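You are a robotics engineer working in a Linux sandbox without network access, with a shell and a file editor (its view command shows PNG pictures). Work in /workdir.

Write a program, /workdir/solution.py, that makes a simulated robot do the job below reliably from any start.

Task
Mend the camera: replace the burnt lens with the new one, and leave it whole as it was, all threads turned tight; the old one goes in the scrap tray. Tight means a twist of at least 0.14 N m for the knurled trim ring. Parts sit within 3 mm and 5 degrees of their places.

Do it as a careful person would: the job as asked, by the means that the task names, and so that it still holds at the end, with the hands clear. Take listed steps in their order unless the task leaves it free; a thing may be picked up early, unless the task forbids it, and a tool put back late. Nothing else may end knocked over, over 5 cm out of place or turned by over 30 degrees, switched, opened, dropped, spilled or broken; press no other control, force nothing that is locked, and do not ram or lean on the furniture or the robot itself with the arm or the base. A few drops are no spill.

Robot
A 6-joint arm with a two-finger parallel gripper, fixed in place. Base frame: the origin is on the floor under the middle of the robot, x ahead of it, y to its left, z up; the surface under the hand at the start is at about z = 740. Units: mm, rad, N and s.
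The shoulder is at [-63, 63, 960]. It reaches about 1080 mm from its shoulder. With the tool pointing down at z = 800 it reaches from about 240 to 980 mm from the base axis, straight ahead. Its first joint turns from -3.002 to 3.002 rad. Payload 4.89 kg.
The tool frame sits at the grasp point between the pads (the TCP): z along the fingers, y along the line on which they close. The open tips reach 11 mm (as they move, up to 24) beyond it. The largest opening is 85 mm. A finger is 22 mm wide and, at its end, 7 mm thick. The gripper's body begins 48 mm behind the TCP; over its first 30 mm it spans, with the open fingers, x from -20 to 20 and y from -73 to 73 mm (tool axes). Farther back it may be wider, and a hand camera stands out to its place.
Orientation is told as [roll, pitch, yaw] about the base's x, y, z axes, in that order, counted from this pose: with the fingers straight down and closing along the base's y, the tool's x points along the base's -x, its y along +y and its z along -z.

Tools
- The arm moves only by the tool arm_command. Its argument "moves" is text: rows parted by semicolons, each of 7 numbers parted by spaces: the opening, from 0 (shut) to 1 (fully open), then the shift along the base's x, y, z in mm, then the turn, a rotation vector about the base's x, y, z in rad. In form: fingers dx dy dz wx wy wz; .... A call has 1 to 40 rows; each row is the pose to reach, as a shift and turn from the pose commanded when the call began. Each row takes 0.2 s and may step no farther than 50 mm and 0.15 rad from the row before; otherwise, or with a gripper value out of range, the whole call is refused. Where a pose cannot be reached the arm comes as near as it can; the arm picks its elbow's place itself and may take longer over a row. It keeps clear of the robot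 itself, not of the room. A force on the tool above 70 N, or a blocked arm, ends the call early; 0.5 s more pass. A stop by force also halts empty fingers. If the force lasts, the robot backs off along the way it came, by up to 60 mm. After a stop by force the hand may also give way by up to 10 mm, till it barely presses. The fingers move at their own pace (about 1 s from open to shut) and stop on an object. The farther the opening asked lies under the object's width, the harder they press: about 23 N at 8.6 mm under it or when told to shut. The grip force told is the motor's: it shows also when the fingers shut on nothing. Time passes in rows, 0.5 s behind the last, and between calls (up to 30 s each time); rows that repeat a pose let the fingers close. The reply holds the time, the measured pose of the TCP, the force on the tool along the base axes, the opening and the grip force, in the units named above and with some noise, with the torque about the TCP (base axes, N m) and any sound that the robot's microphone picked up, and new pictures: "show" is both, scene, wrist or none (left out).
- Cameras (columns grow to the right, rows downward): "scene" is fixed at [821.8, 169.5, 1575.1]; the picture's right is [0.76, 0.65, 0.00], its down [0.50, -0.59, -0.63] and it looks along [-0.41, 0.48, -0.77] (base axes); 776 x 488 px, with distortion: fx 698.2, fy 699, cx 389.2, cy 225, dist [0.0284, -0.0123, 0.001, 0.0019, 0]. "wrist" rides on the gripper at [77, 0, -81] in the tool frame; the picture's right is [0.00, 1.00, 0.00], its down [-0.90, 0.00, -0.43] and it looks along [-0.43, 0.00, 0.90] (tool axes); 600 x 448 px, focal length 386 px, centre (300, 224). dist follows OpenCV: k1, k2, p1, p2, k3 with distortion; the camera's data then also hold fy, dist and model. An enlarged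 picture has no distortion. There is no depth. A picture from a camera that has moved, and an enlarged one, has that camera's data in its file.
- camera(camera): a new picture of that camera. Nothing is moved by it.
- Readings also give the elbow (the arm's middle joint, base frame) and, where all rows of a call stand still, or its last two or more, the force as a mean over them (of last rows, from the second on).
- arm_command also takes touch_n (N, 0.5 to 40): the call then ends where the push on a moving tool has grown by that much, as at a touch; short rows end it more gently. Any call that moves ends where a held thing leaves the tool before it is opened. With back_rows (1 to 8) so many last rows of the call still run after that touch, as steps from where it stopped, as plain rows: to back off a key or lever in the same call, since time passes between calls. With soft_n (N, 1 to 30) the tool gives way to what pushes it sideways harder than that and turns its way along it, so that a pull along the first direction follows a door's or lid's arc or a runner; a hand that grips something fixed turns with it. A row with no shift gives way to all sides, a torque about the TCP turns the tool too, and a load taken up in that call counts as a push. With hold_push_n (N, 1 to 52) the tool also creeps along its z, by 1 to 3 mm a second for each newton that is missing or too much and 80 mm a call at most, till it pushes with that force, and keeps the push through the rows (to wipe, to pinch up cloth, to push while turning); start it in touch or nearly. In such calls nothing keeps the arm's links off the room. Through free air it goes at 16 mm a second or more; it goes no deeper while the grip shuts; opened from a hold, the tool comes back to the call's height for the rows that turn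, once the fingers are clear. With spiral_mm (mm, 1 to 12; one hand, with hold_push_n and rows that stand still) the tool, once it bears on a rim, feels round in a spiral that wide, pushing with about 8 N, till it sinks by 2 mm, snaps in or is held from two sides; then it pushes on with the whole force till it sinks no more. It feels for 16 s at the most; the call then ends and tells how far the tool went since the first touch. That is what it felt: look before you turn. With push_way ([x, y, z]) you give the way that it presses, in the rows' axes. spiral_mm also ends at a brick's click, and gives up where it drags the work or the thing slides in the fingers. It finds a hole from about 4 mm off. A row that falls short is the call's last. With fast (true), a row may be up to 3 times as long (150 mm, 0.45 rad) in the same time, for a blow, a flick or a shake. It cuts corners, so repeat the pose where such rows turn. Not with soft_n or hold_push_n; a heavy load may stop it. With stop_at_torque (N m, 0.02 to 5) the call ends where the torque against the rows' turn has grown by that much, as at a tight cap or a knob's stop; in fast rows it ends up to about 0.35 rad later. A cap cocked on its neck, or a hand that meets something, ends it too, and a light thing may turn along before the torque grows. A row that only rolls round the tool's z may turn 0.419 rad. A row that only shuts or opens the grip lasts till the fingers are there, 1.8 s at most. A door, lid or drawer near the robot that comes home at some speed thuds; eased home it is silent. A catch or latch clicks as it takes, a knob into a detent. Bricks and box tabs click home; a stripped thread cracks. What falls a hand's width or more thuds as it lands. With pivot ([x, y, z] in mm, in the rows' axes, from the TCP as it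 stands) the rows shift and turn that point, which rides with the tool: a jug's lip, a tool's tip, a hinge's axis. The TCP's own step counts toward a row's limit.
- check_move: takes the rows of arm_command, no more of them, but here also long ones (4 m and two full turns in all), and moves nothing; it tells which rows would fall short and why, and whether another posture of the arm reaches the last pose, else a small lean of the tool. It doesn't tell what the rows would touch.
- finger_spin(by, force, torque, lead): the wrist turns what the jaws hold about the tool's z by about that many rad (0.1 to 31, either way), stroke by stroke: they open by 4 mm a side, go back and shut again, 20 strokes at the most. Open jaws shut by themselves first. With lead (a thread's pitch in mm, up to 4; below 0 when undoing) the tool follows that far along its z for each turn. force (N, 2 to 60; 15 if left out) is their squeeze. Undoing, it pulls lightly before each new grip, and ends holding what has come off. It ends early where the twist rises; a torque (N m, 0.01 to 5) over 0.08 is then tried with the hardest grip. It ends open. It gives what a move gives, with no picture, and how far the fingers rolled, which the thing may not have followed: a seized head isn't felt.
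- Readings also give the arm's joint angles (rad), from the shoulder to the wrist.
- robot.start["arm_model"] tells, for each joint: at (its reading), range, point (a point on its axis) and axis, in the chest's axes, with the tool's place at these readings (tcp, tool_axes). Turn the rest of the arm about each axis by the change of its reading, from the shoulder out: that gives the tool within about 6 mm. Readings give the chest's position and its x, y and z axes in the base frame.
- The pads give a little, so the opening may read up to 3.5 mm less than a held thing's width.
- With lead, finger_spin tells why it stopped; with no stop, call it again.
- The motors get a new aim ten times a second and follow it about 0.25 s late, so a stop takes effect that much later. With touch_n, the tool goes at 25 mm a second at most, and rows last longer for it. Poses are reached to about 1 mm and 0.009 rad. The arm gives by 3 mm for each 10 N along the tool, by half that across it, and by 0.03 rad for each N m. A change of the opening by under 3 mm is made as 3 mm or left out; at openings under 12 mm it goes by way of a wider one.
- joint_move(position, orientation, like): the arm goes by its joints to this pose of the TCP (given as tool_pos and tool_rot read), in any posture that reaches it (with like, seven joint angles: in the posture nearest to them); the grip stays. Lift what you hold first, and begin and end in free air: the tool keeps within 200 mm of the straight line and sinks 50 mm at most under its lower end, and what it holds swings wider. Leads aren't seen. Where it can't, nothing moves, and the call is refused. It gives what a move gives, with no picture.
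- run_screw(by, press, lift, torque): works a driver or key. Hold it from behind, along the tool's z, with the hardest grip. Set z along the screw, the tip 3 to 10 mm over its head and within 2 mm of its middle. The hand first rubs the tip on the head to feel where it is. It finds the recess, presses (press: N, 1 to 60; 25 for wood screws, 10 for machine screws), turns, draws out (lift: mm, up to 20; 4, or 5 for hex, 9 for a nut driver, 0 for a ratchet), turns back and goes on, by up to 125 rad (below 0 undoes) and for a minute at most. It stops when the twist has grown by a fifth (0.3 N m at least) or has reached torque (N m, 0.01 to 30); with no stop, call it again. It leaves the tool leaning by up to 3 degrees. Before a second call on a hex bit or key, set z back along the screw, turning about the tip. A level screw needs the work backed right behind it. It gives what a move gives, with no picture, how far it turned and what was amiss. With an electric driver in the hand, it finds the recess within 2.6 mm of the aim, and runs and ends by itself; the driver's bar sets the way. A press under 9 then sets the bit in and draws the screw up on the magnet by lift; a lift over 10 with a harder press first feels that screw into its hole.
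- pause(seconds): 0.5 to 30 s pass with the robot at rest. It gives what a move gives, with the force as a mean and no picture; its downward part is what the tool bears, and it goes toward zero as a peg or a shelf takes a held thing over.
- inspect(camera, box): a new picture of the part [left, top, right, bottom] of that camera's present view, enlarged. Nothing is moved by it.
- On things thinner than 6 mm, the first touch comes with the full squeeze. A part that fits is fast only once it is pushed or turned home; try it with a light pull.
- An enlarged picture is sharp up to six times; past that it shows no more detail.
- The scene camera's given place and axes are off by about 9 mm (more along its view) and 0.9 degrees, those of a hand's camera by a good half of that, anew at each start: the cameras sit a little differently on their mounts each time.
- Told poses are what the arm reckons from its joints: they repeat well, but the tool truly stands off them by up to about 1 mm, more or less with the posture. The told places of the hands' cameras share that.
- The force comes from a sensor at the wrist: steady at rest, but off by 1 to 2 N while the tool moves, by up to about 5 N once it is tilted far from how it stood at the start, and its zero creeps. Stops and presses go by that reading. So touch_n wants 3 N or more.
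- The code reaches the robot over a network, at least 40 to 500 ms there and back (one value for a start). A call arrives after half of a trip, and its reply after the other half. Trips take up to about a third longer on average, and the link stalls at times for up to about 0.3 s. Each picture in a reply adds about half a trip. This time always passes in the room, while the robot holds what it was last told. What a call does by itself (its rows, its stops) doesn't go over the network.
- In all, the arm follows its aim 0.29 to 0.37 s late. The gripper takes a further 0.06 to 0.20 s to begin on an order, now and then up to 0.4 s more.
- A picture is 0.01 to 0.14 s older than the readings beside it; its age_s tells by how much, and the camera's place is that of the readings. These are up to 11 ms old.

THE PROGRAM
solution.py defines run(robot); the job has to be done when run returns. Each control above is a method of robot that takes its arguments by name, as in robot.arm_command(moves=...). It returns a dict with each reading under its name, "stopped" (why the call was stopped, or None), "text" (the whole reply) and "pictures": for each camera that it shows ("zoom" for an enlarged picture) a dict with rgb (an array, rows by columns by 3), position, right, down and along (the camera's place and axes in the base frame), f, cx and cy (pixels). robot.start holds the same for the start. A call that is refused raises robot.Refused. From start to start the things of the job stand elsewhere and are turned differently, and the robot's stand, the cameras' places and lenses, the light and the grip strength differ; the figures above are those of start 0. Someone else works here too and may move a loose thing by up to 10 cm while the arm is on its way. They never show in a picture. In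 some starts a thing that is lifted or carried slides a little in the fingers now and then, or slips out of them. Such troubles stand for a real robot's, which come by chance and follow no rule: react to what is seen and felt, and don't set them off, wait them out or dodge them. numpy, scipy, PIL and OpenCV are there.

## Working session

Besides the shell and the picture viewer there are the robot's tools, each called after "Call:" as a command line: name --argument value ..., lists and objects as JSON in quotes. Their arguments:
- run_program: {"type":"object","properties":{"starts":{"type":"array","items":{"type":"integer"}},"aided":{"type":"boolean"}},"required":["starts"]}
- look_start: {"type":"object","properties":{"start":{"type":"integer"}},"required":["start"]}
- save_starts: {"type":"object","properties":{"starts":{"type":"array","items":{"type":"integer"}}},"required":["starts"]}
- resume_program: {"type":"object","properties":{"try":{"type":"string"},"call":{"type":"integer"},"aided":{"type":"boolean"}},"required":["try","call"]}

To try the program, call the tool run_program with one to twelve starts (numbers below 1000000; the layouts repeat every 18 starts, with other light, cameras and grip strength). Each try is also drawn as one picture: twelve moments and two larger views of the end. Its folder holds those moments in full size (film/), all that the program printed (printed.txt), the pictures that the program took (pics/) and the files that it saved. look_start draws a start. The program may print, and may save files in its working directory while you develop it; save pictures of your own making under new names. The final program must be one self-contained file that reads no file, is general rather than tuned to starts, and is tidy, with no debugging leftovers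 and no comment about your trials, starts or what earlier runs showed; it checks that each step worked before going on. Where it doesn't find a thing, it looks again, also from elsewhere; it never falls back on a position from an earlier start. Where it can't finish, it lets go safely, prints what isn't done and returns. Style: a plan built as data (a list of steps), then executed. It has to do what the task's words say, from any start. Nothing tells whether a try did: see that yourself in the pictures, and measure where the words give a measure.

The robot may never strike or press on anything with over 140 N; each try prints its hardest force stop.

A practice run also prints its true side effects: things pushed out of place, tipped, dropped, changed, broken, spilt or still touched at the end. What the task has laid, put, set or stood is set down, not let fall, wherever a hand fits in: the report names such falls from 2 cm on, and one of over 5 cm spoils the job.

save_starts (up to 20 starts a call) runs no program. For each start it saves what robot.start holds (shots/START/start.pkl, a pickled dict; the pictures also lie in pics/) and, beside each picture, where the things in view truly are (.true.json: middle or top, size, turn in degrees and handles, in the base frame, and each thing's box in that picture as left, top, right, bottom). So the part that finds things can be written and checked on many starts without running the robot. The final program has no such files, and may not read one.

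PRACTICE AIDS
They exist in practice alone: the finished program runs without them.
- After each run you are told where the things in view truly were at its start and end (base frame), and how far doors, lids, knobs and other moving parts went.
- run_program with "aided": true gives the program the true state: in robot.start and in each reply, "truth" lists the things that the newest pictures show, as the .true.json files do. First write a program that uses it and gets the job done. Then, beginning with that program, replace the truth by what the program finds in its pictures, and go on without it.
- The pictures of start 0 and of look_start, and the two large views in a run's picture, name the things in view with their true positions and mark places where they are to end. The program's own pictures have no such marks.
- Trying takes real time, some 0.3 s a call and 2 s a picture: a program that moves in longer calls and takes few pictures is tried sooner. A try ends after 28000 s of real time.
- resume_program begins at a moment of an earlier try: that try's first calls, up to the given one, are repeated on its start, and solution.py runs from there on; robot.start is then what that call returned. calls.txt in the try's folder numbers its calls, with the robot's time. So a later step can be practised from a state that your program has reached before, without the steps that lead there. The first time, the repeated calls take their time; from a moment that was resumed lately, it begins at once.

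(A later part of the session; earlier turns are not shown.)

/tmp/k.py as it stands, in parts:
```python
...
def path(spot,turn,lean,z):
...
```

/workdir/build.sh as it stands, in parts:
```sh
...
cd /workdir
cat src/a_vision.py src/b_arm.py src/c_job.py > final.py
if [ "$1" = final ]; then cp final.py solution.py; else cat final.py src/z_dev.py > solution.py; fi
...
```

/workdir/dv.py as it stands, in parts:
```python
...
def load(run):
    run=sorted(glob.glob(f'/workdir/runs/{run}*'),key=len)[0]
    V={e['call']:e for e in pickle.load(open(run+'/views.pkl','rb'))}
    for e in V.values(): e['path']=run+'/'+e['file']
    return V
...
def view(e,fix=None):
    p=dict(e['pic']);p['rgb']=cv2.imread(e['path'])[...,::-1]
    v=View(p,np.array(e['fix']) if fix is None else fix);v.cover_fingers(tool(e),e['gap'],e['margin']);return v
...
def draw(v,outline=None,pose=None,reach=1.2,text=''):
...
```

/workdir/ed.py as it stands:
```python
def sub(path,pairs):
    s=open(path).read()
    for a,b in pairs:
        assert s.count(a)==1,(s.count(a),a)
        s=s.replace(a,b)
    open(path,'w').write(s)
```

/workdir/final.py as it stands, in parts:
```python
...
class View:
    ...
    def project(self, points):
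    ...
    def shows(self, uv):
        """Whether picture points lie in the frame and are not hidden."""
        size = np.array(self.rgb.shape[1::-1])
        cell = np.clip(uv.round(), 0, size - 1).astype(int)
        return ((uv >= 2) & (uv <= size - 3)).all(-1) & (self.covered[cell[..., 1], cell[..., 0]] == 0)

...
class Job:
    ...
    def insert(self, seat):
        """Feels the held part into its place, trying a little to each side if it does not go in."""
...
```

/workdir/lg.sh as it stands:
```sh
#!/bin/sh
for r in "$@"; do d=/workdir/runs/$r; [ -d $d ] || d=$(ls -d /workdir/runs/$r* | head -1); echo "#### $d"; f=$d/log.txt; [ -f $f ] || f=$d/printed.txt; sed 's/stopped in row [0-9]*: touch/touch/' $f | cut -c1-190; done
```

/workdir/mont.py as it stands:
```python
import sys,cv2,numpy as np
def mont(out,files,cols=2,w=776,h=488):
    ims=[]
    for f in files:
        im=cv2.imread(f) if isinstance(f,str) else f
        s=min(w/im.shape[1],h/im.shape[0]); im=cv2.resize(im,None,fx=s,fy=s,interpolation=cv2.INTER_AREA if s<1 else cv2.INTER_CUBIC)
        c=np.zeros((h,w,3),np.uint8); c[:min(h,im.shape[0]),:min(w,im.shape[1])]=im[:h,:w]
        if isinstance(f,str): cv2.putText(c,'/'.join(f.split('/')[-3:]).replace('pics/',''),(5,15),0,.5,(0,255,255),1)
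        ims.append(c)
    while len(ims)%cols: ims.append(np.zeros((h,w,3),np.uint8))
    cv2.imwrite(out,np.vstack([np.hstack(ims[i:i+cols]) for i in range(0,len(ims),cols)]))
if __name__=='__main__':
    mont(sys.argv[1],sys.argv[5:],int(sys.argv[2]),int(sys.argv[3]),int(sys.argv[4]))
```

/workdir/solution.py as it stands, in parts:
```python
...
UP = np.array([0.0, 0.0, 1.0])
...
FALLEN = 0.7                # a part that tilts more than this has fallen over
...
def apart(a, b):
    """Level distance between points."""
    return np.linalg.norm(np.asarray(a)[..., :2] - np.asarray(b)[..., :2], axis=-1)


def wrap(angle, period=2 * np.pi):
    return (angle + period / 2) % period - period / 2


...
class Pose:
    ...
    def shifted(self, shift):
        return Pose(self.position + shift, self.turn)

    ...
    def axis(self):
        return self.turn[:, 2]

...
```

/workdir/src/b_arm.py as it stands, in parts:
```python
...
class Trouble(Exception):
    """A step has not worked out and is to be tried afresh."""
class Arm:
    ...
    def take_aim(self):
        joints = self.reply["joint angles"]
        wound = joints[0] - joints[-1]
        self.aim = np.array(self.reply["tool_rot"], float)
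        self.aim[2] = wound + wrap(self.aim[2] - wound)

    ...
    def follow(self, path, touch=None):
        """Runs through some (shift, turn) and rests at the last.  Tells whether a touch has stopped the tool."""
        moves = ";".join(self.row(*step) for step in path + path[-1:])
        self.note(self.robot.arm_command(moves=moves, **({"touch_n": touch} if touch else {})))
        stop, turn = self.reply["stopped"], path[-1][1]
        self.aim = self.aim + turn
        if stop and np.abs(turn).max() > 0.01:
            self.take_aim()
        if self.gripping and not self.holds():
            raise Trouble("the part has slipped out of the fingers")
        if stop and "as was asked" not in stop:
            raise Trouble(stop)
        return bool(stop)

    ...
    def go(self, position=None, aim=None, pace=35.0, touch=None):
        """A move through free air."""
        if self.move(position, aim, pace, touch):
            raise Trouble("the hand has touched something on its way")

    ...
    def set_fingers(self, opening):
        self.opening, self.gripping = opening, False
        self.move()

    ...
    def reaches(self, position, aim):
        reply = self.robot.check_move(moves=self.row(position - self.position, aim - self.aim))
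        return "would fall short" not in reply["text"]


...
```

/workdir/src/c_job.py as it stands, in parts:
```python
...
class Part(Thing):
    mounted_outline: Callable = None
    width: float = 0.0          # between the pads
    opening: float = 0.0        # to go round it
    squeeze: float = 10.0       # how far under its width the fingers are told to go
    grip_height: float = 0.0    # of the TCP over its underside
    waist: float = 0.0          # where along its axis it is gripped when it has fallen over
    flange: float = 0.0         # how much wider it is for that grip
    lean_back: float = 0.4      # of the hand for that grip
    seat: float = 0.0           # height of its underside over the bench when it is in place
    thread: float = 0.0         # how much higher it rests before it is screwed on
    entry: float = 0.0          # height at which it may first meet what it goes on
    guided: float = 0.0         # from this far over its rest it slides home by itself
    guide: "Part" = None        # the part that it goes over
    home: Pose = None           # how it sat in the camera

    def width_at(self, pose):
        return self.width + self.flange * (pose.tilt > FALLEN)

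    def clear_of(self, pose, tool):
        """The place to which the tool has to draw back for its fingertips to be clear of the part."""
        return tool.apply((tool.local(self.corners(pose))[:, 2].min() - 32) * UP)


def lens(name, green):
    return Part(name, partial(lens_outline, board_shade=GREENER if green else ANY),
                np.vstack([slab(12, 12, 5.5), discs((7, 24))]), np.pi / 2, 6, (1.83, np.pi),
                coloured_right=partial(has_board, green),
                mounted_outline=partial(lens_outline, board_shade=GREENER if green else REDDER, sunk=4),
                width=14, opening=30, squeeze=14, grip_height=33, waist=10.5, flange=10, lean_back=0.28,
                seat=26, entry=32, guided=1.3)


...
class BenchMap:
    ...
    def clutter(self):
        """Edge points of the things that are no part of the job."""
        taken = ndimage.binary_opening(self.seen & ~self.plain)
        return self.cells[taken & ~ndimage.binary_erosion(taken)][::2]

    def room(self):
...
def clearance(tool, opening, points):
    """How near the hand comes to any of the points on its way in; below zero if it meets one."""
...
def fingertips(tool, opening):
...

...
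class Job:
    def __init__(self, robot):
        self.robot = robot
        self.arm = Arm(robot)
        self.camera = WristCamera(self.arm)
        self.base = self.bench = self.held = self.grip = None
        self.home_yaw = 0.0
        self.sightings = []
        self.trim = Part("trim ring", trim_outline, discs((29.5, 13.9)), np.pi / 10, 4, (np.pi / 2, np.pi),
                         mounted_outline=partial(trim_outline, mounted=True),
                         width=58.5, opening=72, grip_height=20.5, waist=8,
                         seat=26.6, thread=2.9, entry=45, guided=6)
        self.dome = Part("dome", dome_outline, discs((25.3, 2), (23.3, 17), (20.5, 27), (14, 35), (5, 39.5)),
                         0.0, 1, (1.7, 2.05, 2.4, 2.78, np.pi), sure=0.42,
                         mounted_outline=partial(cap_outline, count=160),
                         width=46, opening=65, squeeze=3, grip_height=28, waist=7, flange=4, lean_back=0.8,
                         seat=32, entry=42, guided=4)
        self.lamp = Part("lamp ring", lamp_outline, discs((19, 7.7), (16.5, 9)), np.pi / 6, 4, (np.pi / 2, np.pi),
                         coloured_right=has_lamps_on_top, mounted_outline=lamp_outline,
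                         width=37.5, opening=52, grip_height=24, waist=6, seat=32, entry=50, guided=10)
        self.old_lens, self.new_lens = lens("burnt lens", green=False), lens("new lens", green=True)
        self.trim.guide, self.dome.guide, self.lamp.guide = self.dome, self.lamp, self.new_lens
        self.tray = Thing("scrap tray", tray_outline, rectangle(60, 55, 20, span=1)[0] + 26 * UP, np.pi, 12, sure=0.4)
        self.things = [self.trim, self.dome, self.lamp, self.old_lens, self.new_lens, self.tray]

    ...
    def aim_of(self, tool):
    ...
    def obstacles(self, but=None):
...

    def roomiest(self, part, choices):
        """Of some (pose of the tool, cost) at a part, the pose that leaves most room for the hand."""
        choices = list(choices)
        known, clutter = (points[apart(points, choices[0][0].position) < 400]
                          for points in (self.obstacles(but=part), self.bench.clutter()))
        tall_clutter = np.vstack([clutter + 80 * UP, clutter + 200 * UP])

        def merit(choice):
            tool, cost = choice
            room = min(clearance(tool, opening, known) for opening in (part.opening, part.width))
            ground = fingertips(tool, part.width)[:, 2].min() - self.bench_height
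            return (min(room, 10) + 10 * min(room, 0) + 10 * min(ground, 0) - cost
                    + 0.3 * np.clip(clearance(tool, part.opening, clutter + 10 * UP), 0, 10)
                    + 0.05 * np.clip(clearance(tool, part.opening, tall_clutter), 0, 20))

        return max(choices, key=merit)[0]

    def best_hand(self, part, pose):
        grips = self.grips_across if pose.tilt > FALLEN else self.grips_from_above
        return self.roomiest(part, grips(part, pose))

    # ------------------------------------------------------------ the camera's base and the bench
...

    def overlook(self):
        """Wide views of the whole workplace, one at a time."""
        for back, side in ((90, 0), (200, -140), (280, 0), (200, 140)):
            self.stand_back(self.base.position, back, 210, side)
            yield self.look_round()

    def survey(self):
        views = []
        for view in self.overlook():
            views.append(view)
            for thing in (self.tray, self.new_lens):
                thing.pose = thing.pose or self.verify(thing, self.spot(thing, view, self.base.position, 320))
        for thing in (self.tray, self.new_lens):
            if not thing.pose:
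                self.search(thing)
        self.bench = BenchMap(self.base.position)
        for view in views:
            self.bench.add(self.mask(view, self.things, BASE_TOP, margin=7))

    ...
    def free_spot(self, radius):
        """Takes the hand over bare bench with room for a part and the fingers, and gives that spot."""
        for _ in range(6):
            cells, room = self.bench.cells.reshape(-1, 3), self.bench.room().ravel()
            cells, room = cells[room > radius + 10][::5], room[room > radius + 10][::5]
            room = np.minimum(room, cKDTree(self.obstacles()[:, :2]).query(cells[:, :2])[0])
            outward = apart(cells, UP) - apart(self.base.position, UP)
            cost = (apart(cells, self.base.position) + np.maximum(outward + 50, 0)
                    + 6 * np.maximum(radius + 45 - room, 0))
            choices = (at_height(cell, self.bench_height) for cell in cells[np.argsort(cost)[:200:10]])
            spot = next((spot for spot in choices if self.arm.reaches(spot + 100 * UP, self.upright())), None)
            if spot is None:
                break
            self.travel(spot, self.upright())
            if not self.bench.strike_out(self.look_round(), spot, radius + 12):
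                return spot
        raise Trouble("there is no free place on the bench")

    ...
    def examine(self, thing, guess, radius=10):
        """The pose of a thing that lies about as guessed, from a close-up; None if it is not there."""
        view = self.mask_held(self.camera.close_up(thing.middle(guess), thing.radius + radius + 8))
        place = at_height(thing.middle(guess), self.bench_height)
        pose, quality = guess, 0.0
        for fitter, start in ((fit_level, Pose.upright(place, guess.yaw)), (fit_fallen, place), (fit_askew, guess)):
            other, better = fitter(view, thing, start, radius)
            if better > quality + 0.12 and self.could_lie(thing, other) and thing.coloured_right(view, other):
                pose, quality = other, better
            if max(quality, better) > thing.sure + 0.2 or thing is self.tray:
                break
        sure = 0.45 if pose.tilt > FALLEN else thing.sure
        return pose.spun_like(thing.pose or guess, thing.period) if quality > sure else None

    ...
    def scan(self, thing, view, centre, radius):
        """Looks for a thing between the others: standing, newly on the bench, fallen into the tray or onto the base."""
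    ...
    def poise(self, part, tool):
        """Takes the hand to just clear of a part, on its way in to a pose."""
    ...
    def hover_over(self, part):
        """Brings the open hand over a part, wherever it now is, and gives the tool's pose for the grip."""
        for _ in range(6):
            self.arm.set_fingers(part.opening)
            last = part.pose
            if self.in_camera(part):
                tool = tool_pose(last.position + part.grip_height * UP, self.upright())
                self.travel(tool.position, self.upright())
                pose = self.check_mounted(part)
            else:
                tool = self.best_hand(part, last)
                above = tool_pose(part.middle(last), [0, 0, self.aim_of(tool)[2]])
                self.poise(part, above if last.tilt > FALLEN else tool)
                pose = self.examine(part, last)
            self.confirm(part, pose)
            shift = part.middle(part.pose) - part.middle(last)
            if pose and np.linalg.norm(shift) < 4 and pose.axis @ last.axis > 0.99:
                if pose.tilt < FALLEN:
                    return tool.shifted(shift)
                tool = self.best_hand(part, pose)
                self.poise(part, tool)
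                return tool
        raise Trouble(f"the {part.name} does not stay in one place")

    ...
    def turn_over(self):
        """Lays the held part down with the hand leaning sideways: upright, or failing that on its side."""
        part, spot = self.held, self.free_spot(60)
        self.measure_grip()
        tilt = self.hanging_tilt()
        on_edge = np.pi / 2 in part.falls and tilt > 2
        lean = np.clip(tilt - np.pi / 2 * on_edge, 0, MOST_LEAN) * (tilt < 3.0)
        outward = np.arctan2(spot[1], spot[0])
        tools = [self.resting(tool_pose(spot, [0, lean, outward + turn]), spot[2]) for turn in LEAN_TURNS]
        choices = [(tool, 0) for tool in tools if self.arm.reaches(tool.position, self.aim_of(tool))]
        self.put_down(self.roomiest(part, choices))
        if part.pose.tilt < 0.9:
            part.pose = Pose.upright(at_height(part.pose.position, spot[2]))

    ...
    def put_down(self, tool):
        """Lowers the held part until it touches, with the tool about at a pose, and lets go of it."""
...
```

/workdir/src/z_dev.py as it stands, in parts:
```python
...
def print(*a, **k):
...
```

```bash
cd /workdir && ./lg.sh 042_start69 | grep -v "cable pack" | awk '/drop new lens/{f=1} f' | cut -c1-200 | sed -n '1,400p' | grep -n "searched new lens 555" ; ./lg.sh 042_start69 | grep -B3 -A3 "searched new lens 565" | cut -c1-200; cat > /tmp/v.py <<'EOF'
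import sys; sys.path.insert(0,'/workdir')
from dv import *
V=load('042_start67'); ims=[]
for c,e in V.items():
    if 473<c<557 and e['pic']['f']<400:
        v=view(e); uv=v.project(np.array([316,373,760.])); print(c,e['tool'],uv.round(),v.shows(uv))
        if v.shows(uv) and len(ims)<2: ims.append(draw(v,text=c))
ims.append(draw(view(load('042_start68')[430]),text='68'))
ims.append(draw(view(load('042_start69')[565]),text='69'))
while len(ims)<4: ims.append(ims[-1]*0)
ims=[cv2.resize(i,(600,448)) for i in ims]
cv2.imwrite('/workdir/m.png',np.vstack([np.hstack(ims[:2]),np.hstack(ims[2:])]))
EOF
python3 /tmp/v.py
```

```text
82:! searched new lens 555 -> 561 <540.0 693.3 739.9 y-5 t0.0> [-70.  33.  12.]  TRUE [540.0, 693.0] foot 740.0 yaw -95.0 tilt 0
! searched new lens 555 -> 561 <540.0 693.3 739.9 y-5 t0.0> [-70.  33.  12.]  TRUE [540.0, 693.0] foot 740.0 yaw -95.0 tilt 0
   examine@565 new lens None q [0.61, 'F0.27', 0.61]  TRUE [540.0, 693.0] foot 740.0 yaw -95.0 tilt 0
   examine@571 new lens <539.9 693.2 739.9 y-5 t0.0> q [0.76, 'F0.32', 0.77]  TRUE [540.0, 693.0] foot 740.0 yaw -95.0 tilt 0
! searched new lens 565 -> 571 <539.9 693.2 739.9 y-5 t0.0> [-70.  33.  12.]  TRUE [540.0, 693.0] foot 740.0 yaw -95.0 tilt 0
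   examine@575 new lens None q [0.62, 'F0.28', 0.62]  TRUE [540.0, 693.0] foot 740.0 yaw -95.0 tilt 0
   examine@581 new lens <540.1 693.4 740.0 y-5 t0.0> q [0.75, 'F0.34', 0.76]  TRUE [540.0, 693.0] foot 740.0 yaw -95.0 tilt 0
! searched new lens 575 -> 581 <540.1 693.4 740.0 y-5 t0.0> [-70.  33.  12.]  TRUE [540.0, 693.0] foot 740.0 yaw -95.0 tilt 0
477 [388.4, 592.1, 909.4] [  60. -316.] False
489 [326.8, 525.7, 909.2] [107. -48.] False
501 [426.4, 515.1, 909.3] [ 261. -211.] False
512 [550.1, 593.9, 949.3] [ 352. -672.] False
524 [576.9, 418.9, 949.0] [ 618. -250.] False
535 [420.9, 454.7, 949.2] [333. -57.] False
547 [371.4, 609.3, 949.8] [  55. -252.] False
```

View /workdir/m.png

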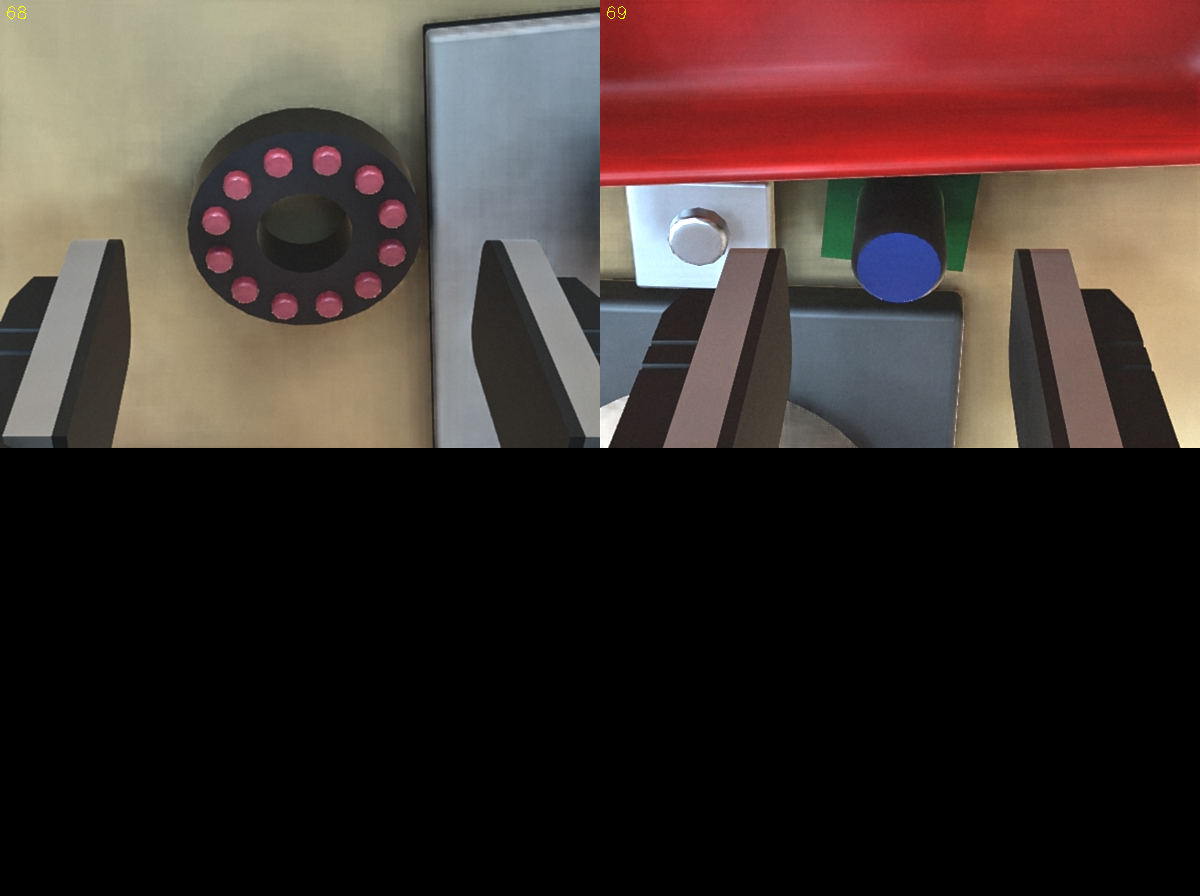

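```bash
cd /workdir && python3 - <<'EOF'
from ed import sub
sub('src/b_arm.py',[
('''        stop, turn = self.reply["stopped"], path[-1][1]
        self.aim = self.aim + turn
        if stop and np.abs(turn).max() > 0.01:
            self.take_aim()
''','''        stop, turn = self.reply["stopped"], path[-1][1]
        self.aim = self.aim + turn
        fell_short = np.abs(wrap(self.aim - self.reply["tool_rot"])).max() > 0.04
        if fell_short or (stop and np.abs(turn).max() > 0.01):
            self.take_aim()
'''),
])
sub('src/c_job.py',[
('''    opening: float = 0.0        # to go round it
''','''    slack: float = 0.0          # how much wider the fingers open to go round it
'''),
('''    def clear_of(self, pose, tool):
''','''    def opening_at(self, pose):
        return self.width_at(pose) + self.slack

    def clear_of(self, pose, tool):
'''),
('width=14, opening=30,','width=14, slack=16,'),
('width=58.5, opening=72,','width=58.5, slack=13.5,'),
('width=46, opening=65,','width=46, slack=19,'),
('width=37.5, opening=52,','width=37.5, slack=14.5,'),
('''        """Edge points of the things that are no part of the job."""
        taken = ndimage.binary_opening(self.seen & ~self.plain)
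        return self.cells[taken & ~ndimage.binary_erosion(taken)][::2]
''','''        """Places taken by things that are no part of the job."""
        return self.cells[::2, ::2][ndimage.binary_opening(self.seen & ~self.plain)[::2, ::2]]
'''),
('''    def roomiest(self, part, choices):
        """Of some (pose of the tool, cost) at a part, the pose that leaves most room for the hand."""
        choices = list(choices)
        known, clutter = (points[apart(points, choices[0][0].position) < 400]
                          for points in (self.obstacles(but=part), self.bench.clutter()))
        tall_clutter = np.vstack([clutter + 80 * UP, clutter + 200 * UP])

        def merit(choice):
            tool, cost = choice
            room = min(clearance(tool, opening, known) for opening in (part.opening, part.width))
            ground = fingertips(tool, part.width)[:, 2].min() - self.bench_height
            return (min(room, 10) + 10 * min(room, 0) + 10 * min(ground, 0) - cost
                    + 0.3 * np.clip(clearance(tool, part.opening, clutter + 10 * UP), 0, 10)
                    + 0.05 * np.clip(clearance(tool, part.opening, tall_clutter), 0, 20))

        return max(choices, key=merit)[0]

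    def best_hand(self, part, pose):
        grips = self.grips_across if pose.tilt > FALLEN else self.grips_from_above
        return self.roomiest(part, grips(part, pose))
''','''    def roomiest(self, part, width, choices):
        """Of some (pose of the tool, cost) at a part, the pose in reach that leaves most room for the hand."""
        choices, openings = list(choices), (width, width + part.slack)
        known, clutter = (points[apart(points, choices[0][0].position) < 350]
                          for points in (self.obstacles(but=part), self.bench.clutter()))
        tall_clutter = np.vstack([clutter[::3] + 80 * UP, clutter[::3] + 200 * UP])

        def merit(choice):
            tool, cost = choice
            room, low_room, high_room = (min(clearance(tool, opening, points) for opening in openings)
                                         for points in (known, clutter + 7 * UP, tall_clutter))
            ground = fingertips(tool, width)[:, 2].min() - self.bench_height
            return (min(room, 10) + 0.3 * min(low_room, 10) + 0.05 * np.clip(high_room, 0, 20) - cost
                    + 10 * min(room, 0) + 2 * min(low_room, 0) + 10 * min(ground, 0))

        for tool, _ in sorted(choices, key=merit, reverse=True):
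            if tool.axis[2] < -0.99 or self.arm.reaches(tool.position, self.aim_of(tool)):
                return tool
        raise Trouble(f"the hand cannot be brought to lean with the {part.name}")

    def best_hand(self, part, pose):
        grips = self.grips_across if pose.tilt > FALLEN else self.grips_from_above
        return self.roomiest(part, part.width_at(pose), grips(part, pose))
'''),
('''    def overlook(self):
        """Wide views of the whole workplace, one at a time."""
        for back, side in ((90, 0), (200, -140), (280, 0), (200, 140)):
''','''    def overlook(self, *more):
        """Wide views of the whole workplace, one at a time."""
        for back, side in ((90, 0), (200, -140), (280, 0), (200, 140), *more):
'''),
('''        for view in self.overlook():
            yield self.scan(''','''        for view in self.overlook((400, 130), (400, -130), (40, -200), (40, 200)):
            yield self.scan('''),
('''        sure = 0.45 if pose.tilt > FALLEN else thing.sure
''','''        sure = 0.45 if FALLEN < pose.tilt < np.pi - FALLEN else thing.sure
'''),
('''        for _ in range(6):
            self.arm.set_fingers(part.opening)
            last = part.pose
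''','''        for _ in range(6):
            last = part.pose
            self.arm.set_fingers(part.opening_at(last))
'''),
('''            if pose and np.linalg.norm(shift) < 4 and pose.axis @ last.axis > 0.99:
                if pose.tilt < FALLEN:
                    return tool.shifted(shift)
                tool = self.best_hand(part, pose)
                self.poise(part, tool)
''','''            if np.linalg.norm(shift) < 4 and part.pose.axis @ last.axis > 0.99:
                if pose and pose.tilt < FALLEN:
                    return tool.shifted(shift)
                self.arm.set_fingers(part.opening_at(part.pose))
                tool = self.best_hand(part, part.pose)
                self.poise(part, tool)
'''),
('''            self.arm.set_fingers(part.opening)
            raise Trouble(f"the fingers have missed''','''            self.arm.set_fingers(width + part.slack)
            raise Trouble(f"the fingers have missed'''),
('''        choices = [(tool, 0) for tool in tools if self.arm.reaches(tool.position, self.aim_of(tool))]
        self.put_down(self.roomiest(part, choices))
''','''        self.put_down(self.roomiest(part, self.arm.gap, [(tool, 0) for tool in tools]))
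'''),
('''        self.arm.set_fingers(part.opening)
        self.arm.go(part.clear_of''','''        self.arm.set_fingers(self.arm.gap + part.slack)
        self.arm.go(part.clear_of'''),
('''        self.arm.set_fingers(part.opening)
        raise Trouble(f"the {part.name} has not come off''','''        self.arm.set_fingers(part.width + part.slack)
        raise Trouble(f"the {part.name} has not come off'''),
])
EOF
grep -n "\.opening\b" src/c_job.py h_*.py; ./build.sh && cat h_near.py >> solution.py && python3 -c "import solution" && echo ok
```

```text
h_arm.py:9:        rows = [" ".join(f"{v:.5f}" for v in (arm.opening / 85, *s, *w)) for s in path]
ok
```

Call:
run_program --starts '[66,68,69,70,71,72]' --aided true

```text
start 66: the program ran to its end; ended at 625 s after 452 calls; force stops 0; side effects: none; picture: runs/043_start66/film.png
truly, at the start (base frame, mm): new lens middle [448.0, 565.0, 752.0], turned -166.0 degrees; lamp ring middle [610.0, 660.0, 776.0], turned 0.0 degrees; clear dome middle [610.0, 660.0, 792.0], turned 0.0 degrees; knurled trim ring middle [610.0, 660.0, 774.0], turned 0.0 degrees; burnt lens middle [610.0, 660.0, 778.0], turned 0.0 degrees; wdc scrap top [440.0, 710.0, 744.0], turned 0.0 degrees; keypad board middle [260.0, 590.0, 764.0], turned 0.0 degrees; switch plate middle [260.0, 670.0, 756.0], turned 0.0 degrees; plate holder middle [260.0, 670.0, 747.0], turned 0.0 degrees; volume knob middle [260.0, 745.0, 753.0], turned 0.0 degrees; scrap tray middle [440.0, 710.0, 753.0], turned 0.0 degrees; keypad case middle [80.0, 650.0, 750.0], turned 0.0 degrees
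truly, at the end (base frame, mm): new lens middle [448.0, 565.0, 752.0], turned -166.0 degrees; lamp ring middle [700.0, 489.0, 744.0], turned 0.0 degrees; clear dome middle [517.0, 504.0, 760.0], turned 0.0 degrees; knurled trim ring middle [616.0, 534.0, 747.0], turned -1.0 degrees; burnt lens middle [682.0, 818.0, 750.0], turned 85.0 degrees; wdc scrap top [441.0, 710.0, 744.0], turned 0.0 degrees; scrap tray middle [441.0, 710.0, 753.0], turned 0.0 degrees; keypad board middle [260.0, 590.0, 764.0], turned 0.0 degrees; plate holder middle [260.0, 670.0, 747.0], turned 0.0 degrees; volume knob middle [260.0, 745.0, 753.0], turned 0.0 degrees; camera parts holder middle [795.0, 680.0, 743.0], turned 0.0 degrees; leaflet middle [597.0, 937.0, 873.0], turned -4.0 degrees
! FELL burnt lens [-230.   48.    0.] call 123
Trouble: test
! searched burnt lens 126 -> 131 <345.9 715.0 742.8 y24 t16.2> [-260.   55.   15.]  TRUE [350.0, 715.0] foot 740.0 yaw -155.0 tilt 16
! FELL burnt lens [22. 25.  0.] call 144
Trouble: test
! searched burnt lens 147 -> 171 <669.8 817.8 752.2 y87 t107.0> [ 72. 157.  10.]  TRUE [682.0, 818.0] foot 735.0 yaw 85.0 tilt 106
Trouble: the fingers have missed the burnt lens
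Trouble: the fingers have missed the burnt lens
Trouble: the fingers have missed the burnt lens
! searched burnt lens 310 -> 320 <669.7 818.1 752.3 y85 t107.5> [ 72. 157.  10.]  TRUE [682.0, 818.0] foot 735.0 yaw 85.0 tilt 106
Trouble: the fingers have missed the burnt lens
Trouble: the fingers have missed the burnt lens
Trouble: the fingers have missed the burnt lens
Not done: put the burnt lens in the scrap tray; measure the empty socket; drop new lens; drop new lens; put the new lens in; drop lamp ring; put the lamp ring back; drop dome; put the dome back; drop trim ring; put the trim ring back; turn the trim ring tight; see that the burnt lens is still in the tray; take the hand away

start 68: the program ran to its end; ended at 1298 s after 654 calls; force stops 0; side effects: none; picture: runs/043_start68/film.png
truly, at the start (base frame, mm): new lens middle [456.0, 645.0, 752.0], turned -51.0 degrees; lamp ring middle [560.0, 760.0, 776.0], turned 0.0 degrees; clear dome middle [560.0, 760.0, 792.0], turned 0.0 degrees; knurled trim ring middle [560.0, 760.0, 774.0], turned 0.0 degrees; burnt lens middle [560.0, 760.0, 778.0], turned 0.0 degrees; wdc scrap top [390.0, 810.0, 744.0], turned 0.0 degrees; keypad case middle [30.0, 750.0, 750.0], turned 0.0 degrees; keypad board middle [210.0, 690.0, 764.0], turned 0.0 degrees
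truly, at the end (base frame, mm): new lens middle [561.0, 759.0, 778.0], turned 90.0 degrees; lamp ring middle [561.0, 759.0, 776.0], turned 124.0 degrees; clear dome middle [560.0, 760.0, 792.0], turned -46.0 degrees; knurled trim ring middle [560.0, 760.0, 774.0], turned -1.0 degrees; burnt lens middle [388.0, 810.0, 756.0], turned -89.0 degrees; wdc scrap top [388.0, 811.0, 744.0], turned 0.0 degrees; scrap tray middle [388.0, 811.0, 753.0], turned 0.0 degrees; switch plate middle [210.0, 770.0, 756.0], turned 0.0 degrees; plate holder middle [210.0, 770.0, 747.0], turned 0.0 degrees; camera parts holder middle [745.0, 780.0, 743.0], turned 0.0 degrees; volume knob middle [210.0, 845.0, 753.0], turned 0.0 degrees; leaflet middle [475.0, 1032.0, 873.0], turned 5.0 degrees
! FELL burnt lens [-231.    9.    0.] call 120
Trouble: test
! searched burnt lens 123 -> 128 <315.2 784.4 739.5 y10 t0.0> [-245.   24.   12.]  TRUE [315.0, 784.0] foot 740.0 yaw 10.0 tilt 0
! FELL burnt lens [ -5. -35.   0.] call 145
Trouble: test
! searched burnt lens 148 -> 206 <394.4 577.1 739.5 y91 t0.0> [-166. -183.   12.]  TRUE [395.0, 576.0] foot 740.0 yaw -89.0 tilt 0
! FELL new lens [-109.   38.    1.] call 260
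Trouble: test
! searched new lens 263 -> 268 <477.5 789.4 762.5 y88 t178.5> [-83.  29.  11.]  TRUE [477.0, 789.0] foot 740.0 yaw -54.0 tilt 180
! FELL new lens [ 26. -64.   0.] call 348
Trouble: test
! searched new lens 351 -> 356 <586.9 697.5 739.3 y35 t0.0> [ 26. -63.  12.]  TRUE [587.0, 697.0] foot 740.0 yaw 125.0 tilt 0
! FELL lamp ring [-4. 46.  0.] call 402
Trouble: test
! searched lamp ring 405 -> 415 <491.1 834.8 748.1 y-25 t179.6> [-69.  75.   4.]  TRUE [532.0, 788.0] foot 813.0 yaw -11.0 tilt 0
! searched lamp ring 423 -> 431 <557.0 859.3 747.8 y-110 t179.6> [-3. 99.  4.]  TRUE [557.0, 859.0] foot 740.0 yaw 87.0 tilt 180
! FELL dome [66. -9.  0.] call 537
Trouble: test
! searched dome 540 -> 547 <651.7 742.1 745.4 y-15 t1.9> [ 91. -18.  26.]  TRUE [651.0, 742.0] foot 744.0 yaw -57.0 tilt 3
Trouble: the fingers have missed the dome
! FELL trim ring [ 7. 65.  0.] call 627
Trouble: test
! searched trim ring 630 -> 634 <560.2 759.8 769.2 y4 t0.1> [-0. -0. 37.]  TRUE [560.0, 760.0] foot 770.0 yaw 0.0 tilt 0
The camera is mended.

start 69: the program ran to its end; ended at 358 s after 375 calls; force stops 0; side effects: none; picture: runs/043_start69/film.png
truly, at the start (base frame, mm): new lens middle [517.0, 519.0, 752.0], turned 6.0 degrees; lamp ring middle [610.0, 660.0, 776.0], turned 0.0 degrees; clear dome middle [610.0, 660.0, 792.0], turned 0.0 degrees; knurled trim ring middle [610.0, 660.0, 774.0], turned 0.0 degrees; burnt lens middle [610.0, 660.0, 778.0], turned 0.0 degrees; wdc scrap top [468.0, 677.0, 744.0], turned -88.0 degrees
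truly, at the end (base frame, mm): new lens middle [517.0, 519.0, 752.0], turned 6.0 degrees; lamp ring middle [700.0, 471.0, 744.0], turned 0.0 degrees; clear dome middle [586.0, 444.0, 760.0], turned 0.0 degrees; knurled trim ring middle [629.0, 533.0, 747.0], turned 0.0 degrees; burnt lens middle [674.0, 623.0, 756.0], turned 40.0 degrees; wdc scrap top [468.0, 677.0, 744.0], turned -88.0 degrees; scrap tray middle [468.0, 677.0, 753.0], turned -88.0 degrees; keypad board middle [260.0, 590.0, 764.0], turned 0.0 degrees; switch plate middle [260.0, 670.0, 756.0], turned 0.0 degrees; plate holder middle [260.0, 670.0, 747.0], turned 0.0 degrees; volume knob middle [260.0, 745.0, 753.0], turned 0.0 degrees; camera parts holder middle [795.0, 680.0, 743.0], turned 0.0 degrees
! FELL burnt lens [ 51. -38.   0.] call 119
Trouble: test
! searched burnt lens 122 -> 128 <670.9 623.0 744.7 y-51 t17.4> [ 64. -37.  16.]  TRUE [674.0, 623.0] foot 740.0 yaw 40.0 tilt 17
Trouble: the hand cannot be brought to lean with the burnt lens
Trouble: the hand cannot be brought to lean with the burnt lens
Trouble: the hand cannot be brought to lean with the burnt lens
Trouble: the hand cannot be brought to lean with the burnt lens
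Trouble: the hand cannot be brought to lean with the burnt lens
Trouble: the hand cannot be brought to lean with the burnt lens
Not done: drop burnt lens; put the burnt lens in the scrap tray; measure the empty socket; drop new lens; drop new lens; put the new lens in; drop lamp ring; put the lamp ring back; drop dome; put the dome back; drop trim ring; put the trim ring back; turn the trim ring tight; see that the burnt lens is still in the tray; take the hand away

start 70: the program ran to its end; ended at 3141 s after 1398 calls; force stops 0; side effects: none; picture: runs/043_start70/film.png
truly, at the start (base frame, mm): new lens middle [728.0, 528.0, 752.0], turned -138.0 degrees; lamp ring middle [660.0, 660.0, 776.0], turned 0.0 degrees; clear dome middle [660.0, 660.0, 792.0], turned 0.0 degrees; knurled trim ring middle [660.0, 660.0, 774.0], turned 0.0 degrees; burnt lens middle [660.0, 660.0, 778.0], turned 0.0 degrees; wdc scrap top [503.0, 694.0, 744.0], turned -62.0 degrees
truly, at the end (base frame, mm): new lens middle [636.0, 526.0, 750.0], turned 22.0 degrees; lamp ring middle [678.0, 447.0, 744.0], turned 0.0 degrees; clear dome middle [541.0, 546.0, 760.0], turned 3.0 degrees; knurled trim ring middle [632.0, 531.0, 747.0], turned 1.0 degrees; burnt lens middle [503.0, 693.0, 756.0], turned 4.0 degrees; wdc scrap top [503.0, 694.0, 744.0], turned -62.0 degrees; scrap tray middle [503.0, 694.0, 753.0], turned -62.0 degrees; keypad board middle [310.0, 590.0, 764.0], turned 0.0 degrees; switch plate middle [310.0, 670.0, 756.0], turned 0.0 degrees; plate holder middle [310.0, 670.0, 747.0], turned 0.0 degrees; volume knob middle [310.0, 745.0, 753.0], turned 0.0 degrees; camera parts holder middle [845.0, 680.0, 743.0], turned 0.0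 degrees; leaflet middle [662.0, 934.0, 873.0], turned 1.0 degrees
! FELL burnt lens [-123.   86.    0.] call 122
Trouble: test
! searched burnt lens 125 -> 131 <572.1 716.1 739.8 y41 t0.0> [-88.  56.  12.]  TRUE [572.0, 716.0] foot 740.0 yaw 131.0 tilt 0
! FELL burnt lens [ 21. -42.   0.] call 149
Trouble: test
! searched burnt lens 152 -> 157 <656.4 657.5 777.3 y90 t1.3> [-3. -3. 50.]  TRUE [720.0, 545.0] foot 740.0 yaw 94.0 tilt 87
! searched burnt lens 161 -> 206 <721.9 552.8 755.2 y72 t81.6> [ 61. -96.  17.]  TRUE [720.0, 545.0] foot 740.0 yaw 94.0 tilt 87
! searched burnt lens 211 -> 218 <719.9 554.8 752.2 y91 t101.9> [  61. -117.   10.]  TRUE [720.0, 545.0] foot 740.0 yaw 94.0 tilt 87
! FELL new lens [-162.  -37.    1.] call 305
Trouble: test
! searched new lens 308 -> 313 <487.5 568.4 752.6 y23 t107.7> [-162.  -88.    9.]  TRUE [498.0, 572.0] foot 735.0 yaw 23.0 tilt 106
Trouble: the fingers have met something on their way round the new lens
! FELL new lens [-33. -51.   0.] call 402
Trouble: test
! searched new lens 405 -> 541 <626.6 608.8 739.8 y-37 t0.0> [-33. -52.  12.]  TRUE [636.0, 526.0] foot 735.0 yaw 22.0 tilt 106
Trouble: the new lens is not to be seen
! searched new lens 546 -> 684 <626.6 608.8 739.8 y-37 t0.0> [-33. -52.  12.]  TRUE [636.0, 526.0] foot 735.0 yaw 22.0 tilt 106
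Trouble: the new lens is not to be seen
! searched new lens 689 -> 826 <626.6 608.8 739.8 y-37 t0.0> [-33. -52.  12.]  TRUE [636.0, 526.0] foot 735.0 yaw 22.0 tilt 106
Trouble: the new lens is not to be seen
! searched new lens 831 -> 968 <626.6 608.8 739.8 y-37 t0.0> [-33. -52.  12.]  TRUE [636.0, 526.0] foot 735.0 yaw 22.0 tilt 106
Trouble: the new lens is not to be seen
! searched new lens 973 -> 1113 <626.6 608.8 739.8 y-37 t0.0> [-33. -52.  12.]  TRUE [636.0, 526.0] foot 735.0 yaw 22.0 tilt 106
Trouble: the new lens is not to be seen
! searched new lens 1118 -> 1256 <626.6 608.8 739.8 y-37 t0.0> [-33. -52.  12.]  TRUE [636.0, 526.0] foot 735.0 yaw 22.0 tilt 106
Trouble: the new lens is not to be seen
! searched new lens 1261 -> 1396 <626.6 608.8 739.8 y-37 t0.0> [-33. -52.  12.]  TRUE [636.0, 526.0] foot 735.0 yaw 22.0 tilt 106
Trouble: the new lens is not to be seen
Not done: put the new lens in; drop lamp ring; put the lamp ring back; drop dome; put the dome back; drop trim ring; put the trim ring back; turn the trim ring tight; see that the burnt lens is still in the tray; take the hand away

start 71: the program ran to its end; ended at 542 s after 250 calls; force stops 0; side effects: none; picture: runs/043_start71/film.png
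truly, at the start (base frame, mm): new lens middle [353.0, 602.0, 752.0], turned -106.0 degrees; lamp ring middle [510.0, 660.0, 776.0], turned 0.0 degrees; clear dome middle [510.0, 660.0, 792.0], turned 0.0 degrees; knurled trim ring middle [510.0, 660.0, 774.0], turned 0.0 degrees; burnt lens middle [510.0, 660.0, 778.0], turned 0.0 degrees; wdc scrap top [340.0, 710.0, 744.0], turned 0.0 degrees; keypad board middle [160.0, 590.0, 764.0], turned 0.0 degrees; keypad case middle [-20.0, 650.0, 750.0], turned 0.0 degrees; switch plate middle [160.0, 670.0, 756.0], turned 0.0 degrees; plate holder middle [160.0, 670.0, 747.0], turned 0.0 degrees; volume knob middle [160.0, 745.0, 753.0], turned 0.0 degrees
truly, at the end (base frame, mm): new lens middle [353.0, 602.0, 752.0], turned -106.0 degrees; lamp ring middle [609.0, 500.0, 744.0], turned 0.0 degrees; clear dome middle [416.0, 526.0, 760.0], turned -1.0 degrees; knurled trim ring middle [518.0, 530.0, 747.0], turned -1.0 degrees; burnt lens middle [444.0, 550.0, 750.0], turned 153.0 degrees; wdc scrap top [340.0, 710.0, 744.0], turned 0.0 degrees; scrap tray middle [340.0, 710.0, 753.0], turned 0.0 degrees; keypad board middle [160.0, 590.0, 764.0], turned 0.0 degrees; switch plate middle [160.0, 670.0, 756.0], turned 0.0 degrees; plate holder middle [160.0, 670.0, 747.0], turned 0.0 degrees; camera parts holder middle [695.0, 680.0, 743.0], turned 0.0 degrees; volume knob middle [160.0, 745.0, 753.0], turned 0.0 degrees; leaflet middle [531.0, 939.0, 873.0], turned -1.0 degrees
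! FELL burnt lens [-20. -18.   0.] call 117
Trouble: test
! searched burnt lens 120 -> 141 <413.5 573.9 753.3 y-46 t107.8> [-105.  -78.   10.]  TRUE [406.0, 582.0] foot 735.0 yaw -137.0 tilt 106
Trouble: the part has slipped out of the fingers
! searched burnt lens 167 -> 173 <466.7 413.9 740.0 y26 t0.0> [ -44. -246.   12.]  TRUE [467.0, 414.0] foot 740.0 yaw -64.0 tilt 0
! FELL burnt lens [-14. -49.   0.] call 187
Trouble: test
! searched burnt lens 190 -> 195 <454.1 544.7 754.0 y-26 t107.9> [ -67. -110.   10.]  TRUE [444.0, 550.0] foot 735.0 yaw 153.0 tilt 106
Trouble: the hand has touched something on its way
Trouble: the hand has touched something on its way
Trouble: the hand has touched something on its way
Trouble: the hand has touched something on its way
Trouble: the hand has touched something on its way
Trouble: the hand has touched something on its way
Not done: put the burnt lens in the scrap tray; measure the empty socket; drop new lens; drop new lens; put the new lens in; drop lamp ring; put the lamp ring back; drop dome; put the dome back; drop trim ring; put the trim ring back; turn the trim ring tight; see that the burnt lens is still in the tray; take the hand away

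start 72: the program ran to its end; ended at 596 s after 389 calls; force stops 0; side effects: none; picture: runs/043_start72/film.png
truly, at the start (base frame, mm): new lens middle [515.0, 496.0, 752.0], turned -35.0 degrees; lamp ring middle [610.0, 660.0, 776.0], turned 0.0 degrees; clear dome middle [610.0, 660.0, 792.0], turned 0.0 degrees; knurled trim ring middle [610.0, 660.0, 774.0], turned 0.0 degrees; burnt lens middle [610.0, 660.0, 778.0], turned 0.0 degrees; wdc scrap top [440.0, 710.0, 744.0], turned 0.0 degrees; keypad case middle [80.0, 650.0, 750.0], turned 0.0 degrees; keypad board middle [260.0, 590.0, 764.0], turned 0.0 degrees; switch plate middle [260.0, 670.0, 756.0], turned 0.0 degrees; plate holder middle [260.0, 670.0, 747.0], turned 0.0 degrees; volume knob middle [260.0, 745.0, 753.0], turned 0.0 degrees; leaflet middle [80.0, 949.0, 873.0], turned 0.0 degrees
truly, at the end (base frame, mm): new lens middle [515.0, 496.0, 752.0], turned -35.0 degrees; lamp ring middle [695.0, 495.0, 744.0], turned 0.0 degrees; clear dome middle [469.0, 576.0, 760.0], turned 0.0 degrees; knurled trim ring middle [611.0, 534.0, 747.0], turned 0.0 degrees; burnt lens middle [710.0, 796.0, 751.0], turned 2.0 degrees; wdc scrap top [440.0, 710.0, 744.0], turned 0.0 degrees; scrap tray middle [440.0, 710.0, 753.0], turned 0.0 degrees; keypad board middle [260.0, 590.0, 764.0], turned 0.0 degrees; switch plate middle [260.0, 670.0, 756.0], turned 0.0 degrees; plate holder middle [260.0, 670.0, 747.0], turned 0.0 degrees; volume knob middle [260.0, 745.0, 753.0], turned 0.0 degrees; camera parts holder middle [795.0, 680.0, 743.0], turned 0.0 degrees; leaflet middle [569.0, 926.0, 873.0], turned -6.0 degrees
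! FELL burnt lens [25. 30.  0.] call 125
Trouble: test
! searched burnt lens 128 -> 140 <718.6 803.1 754.2 y51 t111.2> [ 99. 136.  10.]  TRUE [710.0, 796.0] foot 732.0 yaw 2.0 tilt 115
Trouble: the fingers have missed the burnt lens
Trouble: the fingers have missed the burnt lens
Trouble: the fingers have missed the burnt lens
Trouble: the fingers have missed the burnt lens
Trouble: the fingers have missed the burnt lens
Trouble: the fingers have missed the burnt lens
Not done: drop burnt lens; put the burnt lens in the scrap tray; measure the empty socket; drop new lens; drop new lens; put the new lens in; drop lamp ring; put the lamp ring back; drop dome; put the dome back; drop trim ring; put the trim ring back; turn the trim ring tight; see that the burnt lens is still in the tray; take the hand away
```

```bash
cd /workdir && ./lg.sh 043_start71 | grep -v "cable pack\|None q" | awk '/searched burnt lens 120/{f=1} f' | cut -c1-190 | head -30;  ./lg.sh 043_start70 | grep -v "cable pack\|None q" | awk '/searched new lens 308/{f=1} f' | cut -c1-190 | head -14; ./lg.sh 043_start68 | grep -v "cable pack\|None q" | awk '/searched dome 540/{f=1} f' | cut -c1-190 | head -12
```

```text
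! searched burnt lens 120 -> 141 <413.5 573.9 753.3 y-46 t107.8> [-105.  -78.   10.]  TRUE [406.0, 582.0] foot 735.0 yaw -137.0 tilt 106
== drop burnt lens @141 t=342 cpu=64
== drop burnt lens @141 t=342 cpu=64
   examine@146 burnt lens <413.7 574.2 753.4 y-47 t105.1> q [0.34, 'F0.54', 0.54]  TRUE [406.0, 582.0] foot 735.0 yaw -137.0 tilt 106
   grip@157 burnt lens [-8.74 0.25 17.39] pitch 91.0 roll -0.0 q [0.57, 0.76] gap 24.2 gf 40.2 <413.1 575.0 768.3 y-46 t106.9>  TRUE [406.0, 582.0] foot 750.0 yaw -136.0 tilt 107
   spot@161 [468.55, 407.86, 739.97]
   grip@162 burnt lens [-9.10 0.47 17.39] pitch 91.0 roll -0.0 q [0.78, 0.82] gap 24.2 gf 40.7 <474.0 415.4 800.8 y52 t90.9>  TRUE [467.0, 407.0] foot 788.0 yaw -37.0 tilt 90
   stop@164 stopped in row 14: the held thing left the tool [468.0, 408.1, 817.9] [5.8, 0.2, 1.1] 9.8
Trouble: the part has slipped out of the fingers
   stock@164 burnt lens [468.  408.1 817.9] 9.8 0.1
   examine@173 burnt lens <466.7 413.9 740.0 y26 t0.0> q [0.85]  TRUE [467.0, 414.0] foot 740.0 yaw -64.0 tilt 0
! searched burnt lens 167 -> 173 <466.7 413.9 740.0 y26 t0.0> [ -44. -246.   12.]  TRUE [467.0, 414.0] foot 740.0 yaw -64.0 tilt 0
== drop burnt lens @173 t=407 cpu=71
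   examine@177 burnt lens <466.7 413.7 740.0 y26 t0.0> q [0.83]  TRUE [467.0, 414.0] foot 740.0 yaw -64.0 tilt 0
   grip@184 burnt lens [-0.19 0.04 33.63] pitch -0.2 roll -0.0 q [0.79, 0.81] gap 13.7 gf 40.6 <466.6 414.4 754.8 y26 t0.2>  TRUE [466.0, 414.0] foot 755.0 yaw -64.0 tilt 0
! FELL burnt lens [-14. -49.   0.] call 187
Trouble: test
   stock@187 burnt lens [497.  610.5 836.6] 85.0 0.0
   examine@195 burnt lens <454.1 544.7 754.0 y-26 t107.9> q [0.33, 'F0.78', 0.52]  TRUE [444.0, 550.0] foot 735.0 yaw 153.0 tilt 106
! searched burnt lens 190 -> 195 <454.1 544.7 754.0 y-26 t107.9> [ -67. -110.   10.]  TRUE [444.0, 550.0] foot 735.0 yaw 153.0 tilt 106
== drop burnt lens @195 t=449 cpu=79
== put the burnt lens in the scrap tray @195 t=449 cpu=79
   stop@199 touch [443.7, 549.6, 800.1] [-0.3, 0.3, 1.9] 39.8
Trouble: the hand has touched something on its way
   stock@199 None [443.7 549.6 800.1] 39.8 0.1
== put the burnt lens in the scrap tray @200 t=467 cpu=79
   stop@205 touch [444.0, 550.0, 799.7] [-0.7, 0.0, 1.8] 39.8
Trouble: the hand has touched something on its way
   stock@205 None [444.  550.  799.7] 39.8 0.1
== put the burnt lens in the scrap tray @206 t=475 cpu=80
! searched new lens 308 -> 313 <487.5 568.4 752.6 y23 t107.7> [-162.  -88.    9.]  TRUE [498.0, 572.0] foot 735.0 yaw 23.0 tilt 106
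== drop new lens @313 t=625 cpu=175
== drop new lens @313 t=625 cpu=175
   examine@317 new lens <487.7 568.0 752.6 y23 t107.3> q [0.41, 'F0.84']  TRUE [498.0, 572.0] foot 735.0 yaw 23.0 tilt 106
   stop@323 touch [496.9, 572.4, 781.2] [0.7, 0.9, 0.3] 40.5
Trouble: the fingers have met something on their way round the new lens
   stock@323 None [496.9 572.4 781.2] 40.5 0.1
== drop new lens @324 t=650 cpu=176
   examine@329 new lens <487.7 568.0 752.5 y23 t107.4> q [0.41, 'F0.84']  TRUE [498.0, 572.0] foot 735.0 yaw 23.0 tilt 106
   grip@340 new lens [10.02 0.07 13.26] pitch -106.8 roll 0.0 q [0.42, 0.54] gap 23.9 gf 24.7 <488.0 567.8 768.4 y23 t107.1>  TRUE [498.0, 572.0] foot 751.0 yaw 23.0 tilt 107
   spot@344 [539.97, 420.45, 739.8]
   grip@345 new lens [9.86 0.18 13.26] pitch -106.8 roll 0.0 q [0.49, 0.54] gap 23.9 gf 24.7 <532.9 413.7 802.1 y45 t107.3>  TRUE [541.0, 421.0] foot 784.0 yaw 45.0 tilt 107
   stop@348 touch [540.5, 419.7, 765.6] [0.9, 0.5, 0.4] 23.9
   release@348 new lens [-128.1 -235.6   12.6]
! searched dome 540 -> 547 <651.7 742.1 745.4 y-15 t1.9> [ 91. -18.  26.]  TRUE [651.0, 742.0] foot 744.0 yaw -57.0 tilt 3
== drop dome @547 t=1058 cpu=231
== put the dome back @547 t=1058 cpu=231
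   check_mounted@549 lamp ring <560.4 760.2 771.7 y-0 t0.0> q [0.64, 0.64]  TRUE [560.0, 760.0] foot 772.0 yaw 120.0 tilt 0
   note@551 out of reach, approached as far as the arm can: row 4 (row 4: joint 3 at its end (1 is at the shoulder); short by 6.0 mm and 0.07 rad)
   note@552 out of reach, approached as far as the arm can: row 3 (row 3: joint 3 at its end (1 is at the shoulder); short by 6.0 mm and 0.0 rad)
   examine@553 dome <652.8 742.5 742.7 y-15 t2.5> q [0.38, 'F0.29', 0.58]  TRUE [651.0, 742.0] foot 744.0 yaw -57.0 tilt 3
   note@554 out of reach, approached as far as the arm can: row 1 (row 1: joint 3 at its end (1 is at the shoulder); short by 26.0 mm and 0.0 rad)
   note@555 out of reach, approached as far as the arm can: row 1 (row 1: joint 3 at its end (1 is at the shoulder); short by 26.0 mm and 0.0 rad)
   note@556 out of reach, approached as far as the arm can: row 1 (row 1: joint 3 at its end (1 is at the shoulder); short by 27.0 mm and 0.0 rad)
   note@557 out of reach, approached as far as the arm can: row 1 (row 1: joint 3 at its end (1 is at the shoulder); short by 27.0 mm and 0.0 rad)
   note@558 out of reach, approached as far as the arm can: row 1 (row 1: joint 3 at its end (1 is at the shoulder); short by 27.0 mm and 0.0 rad)
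```

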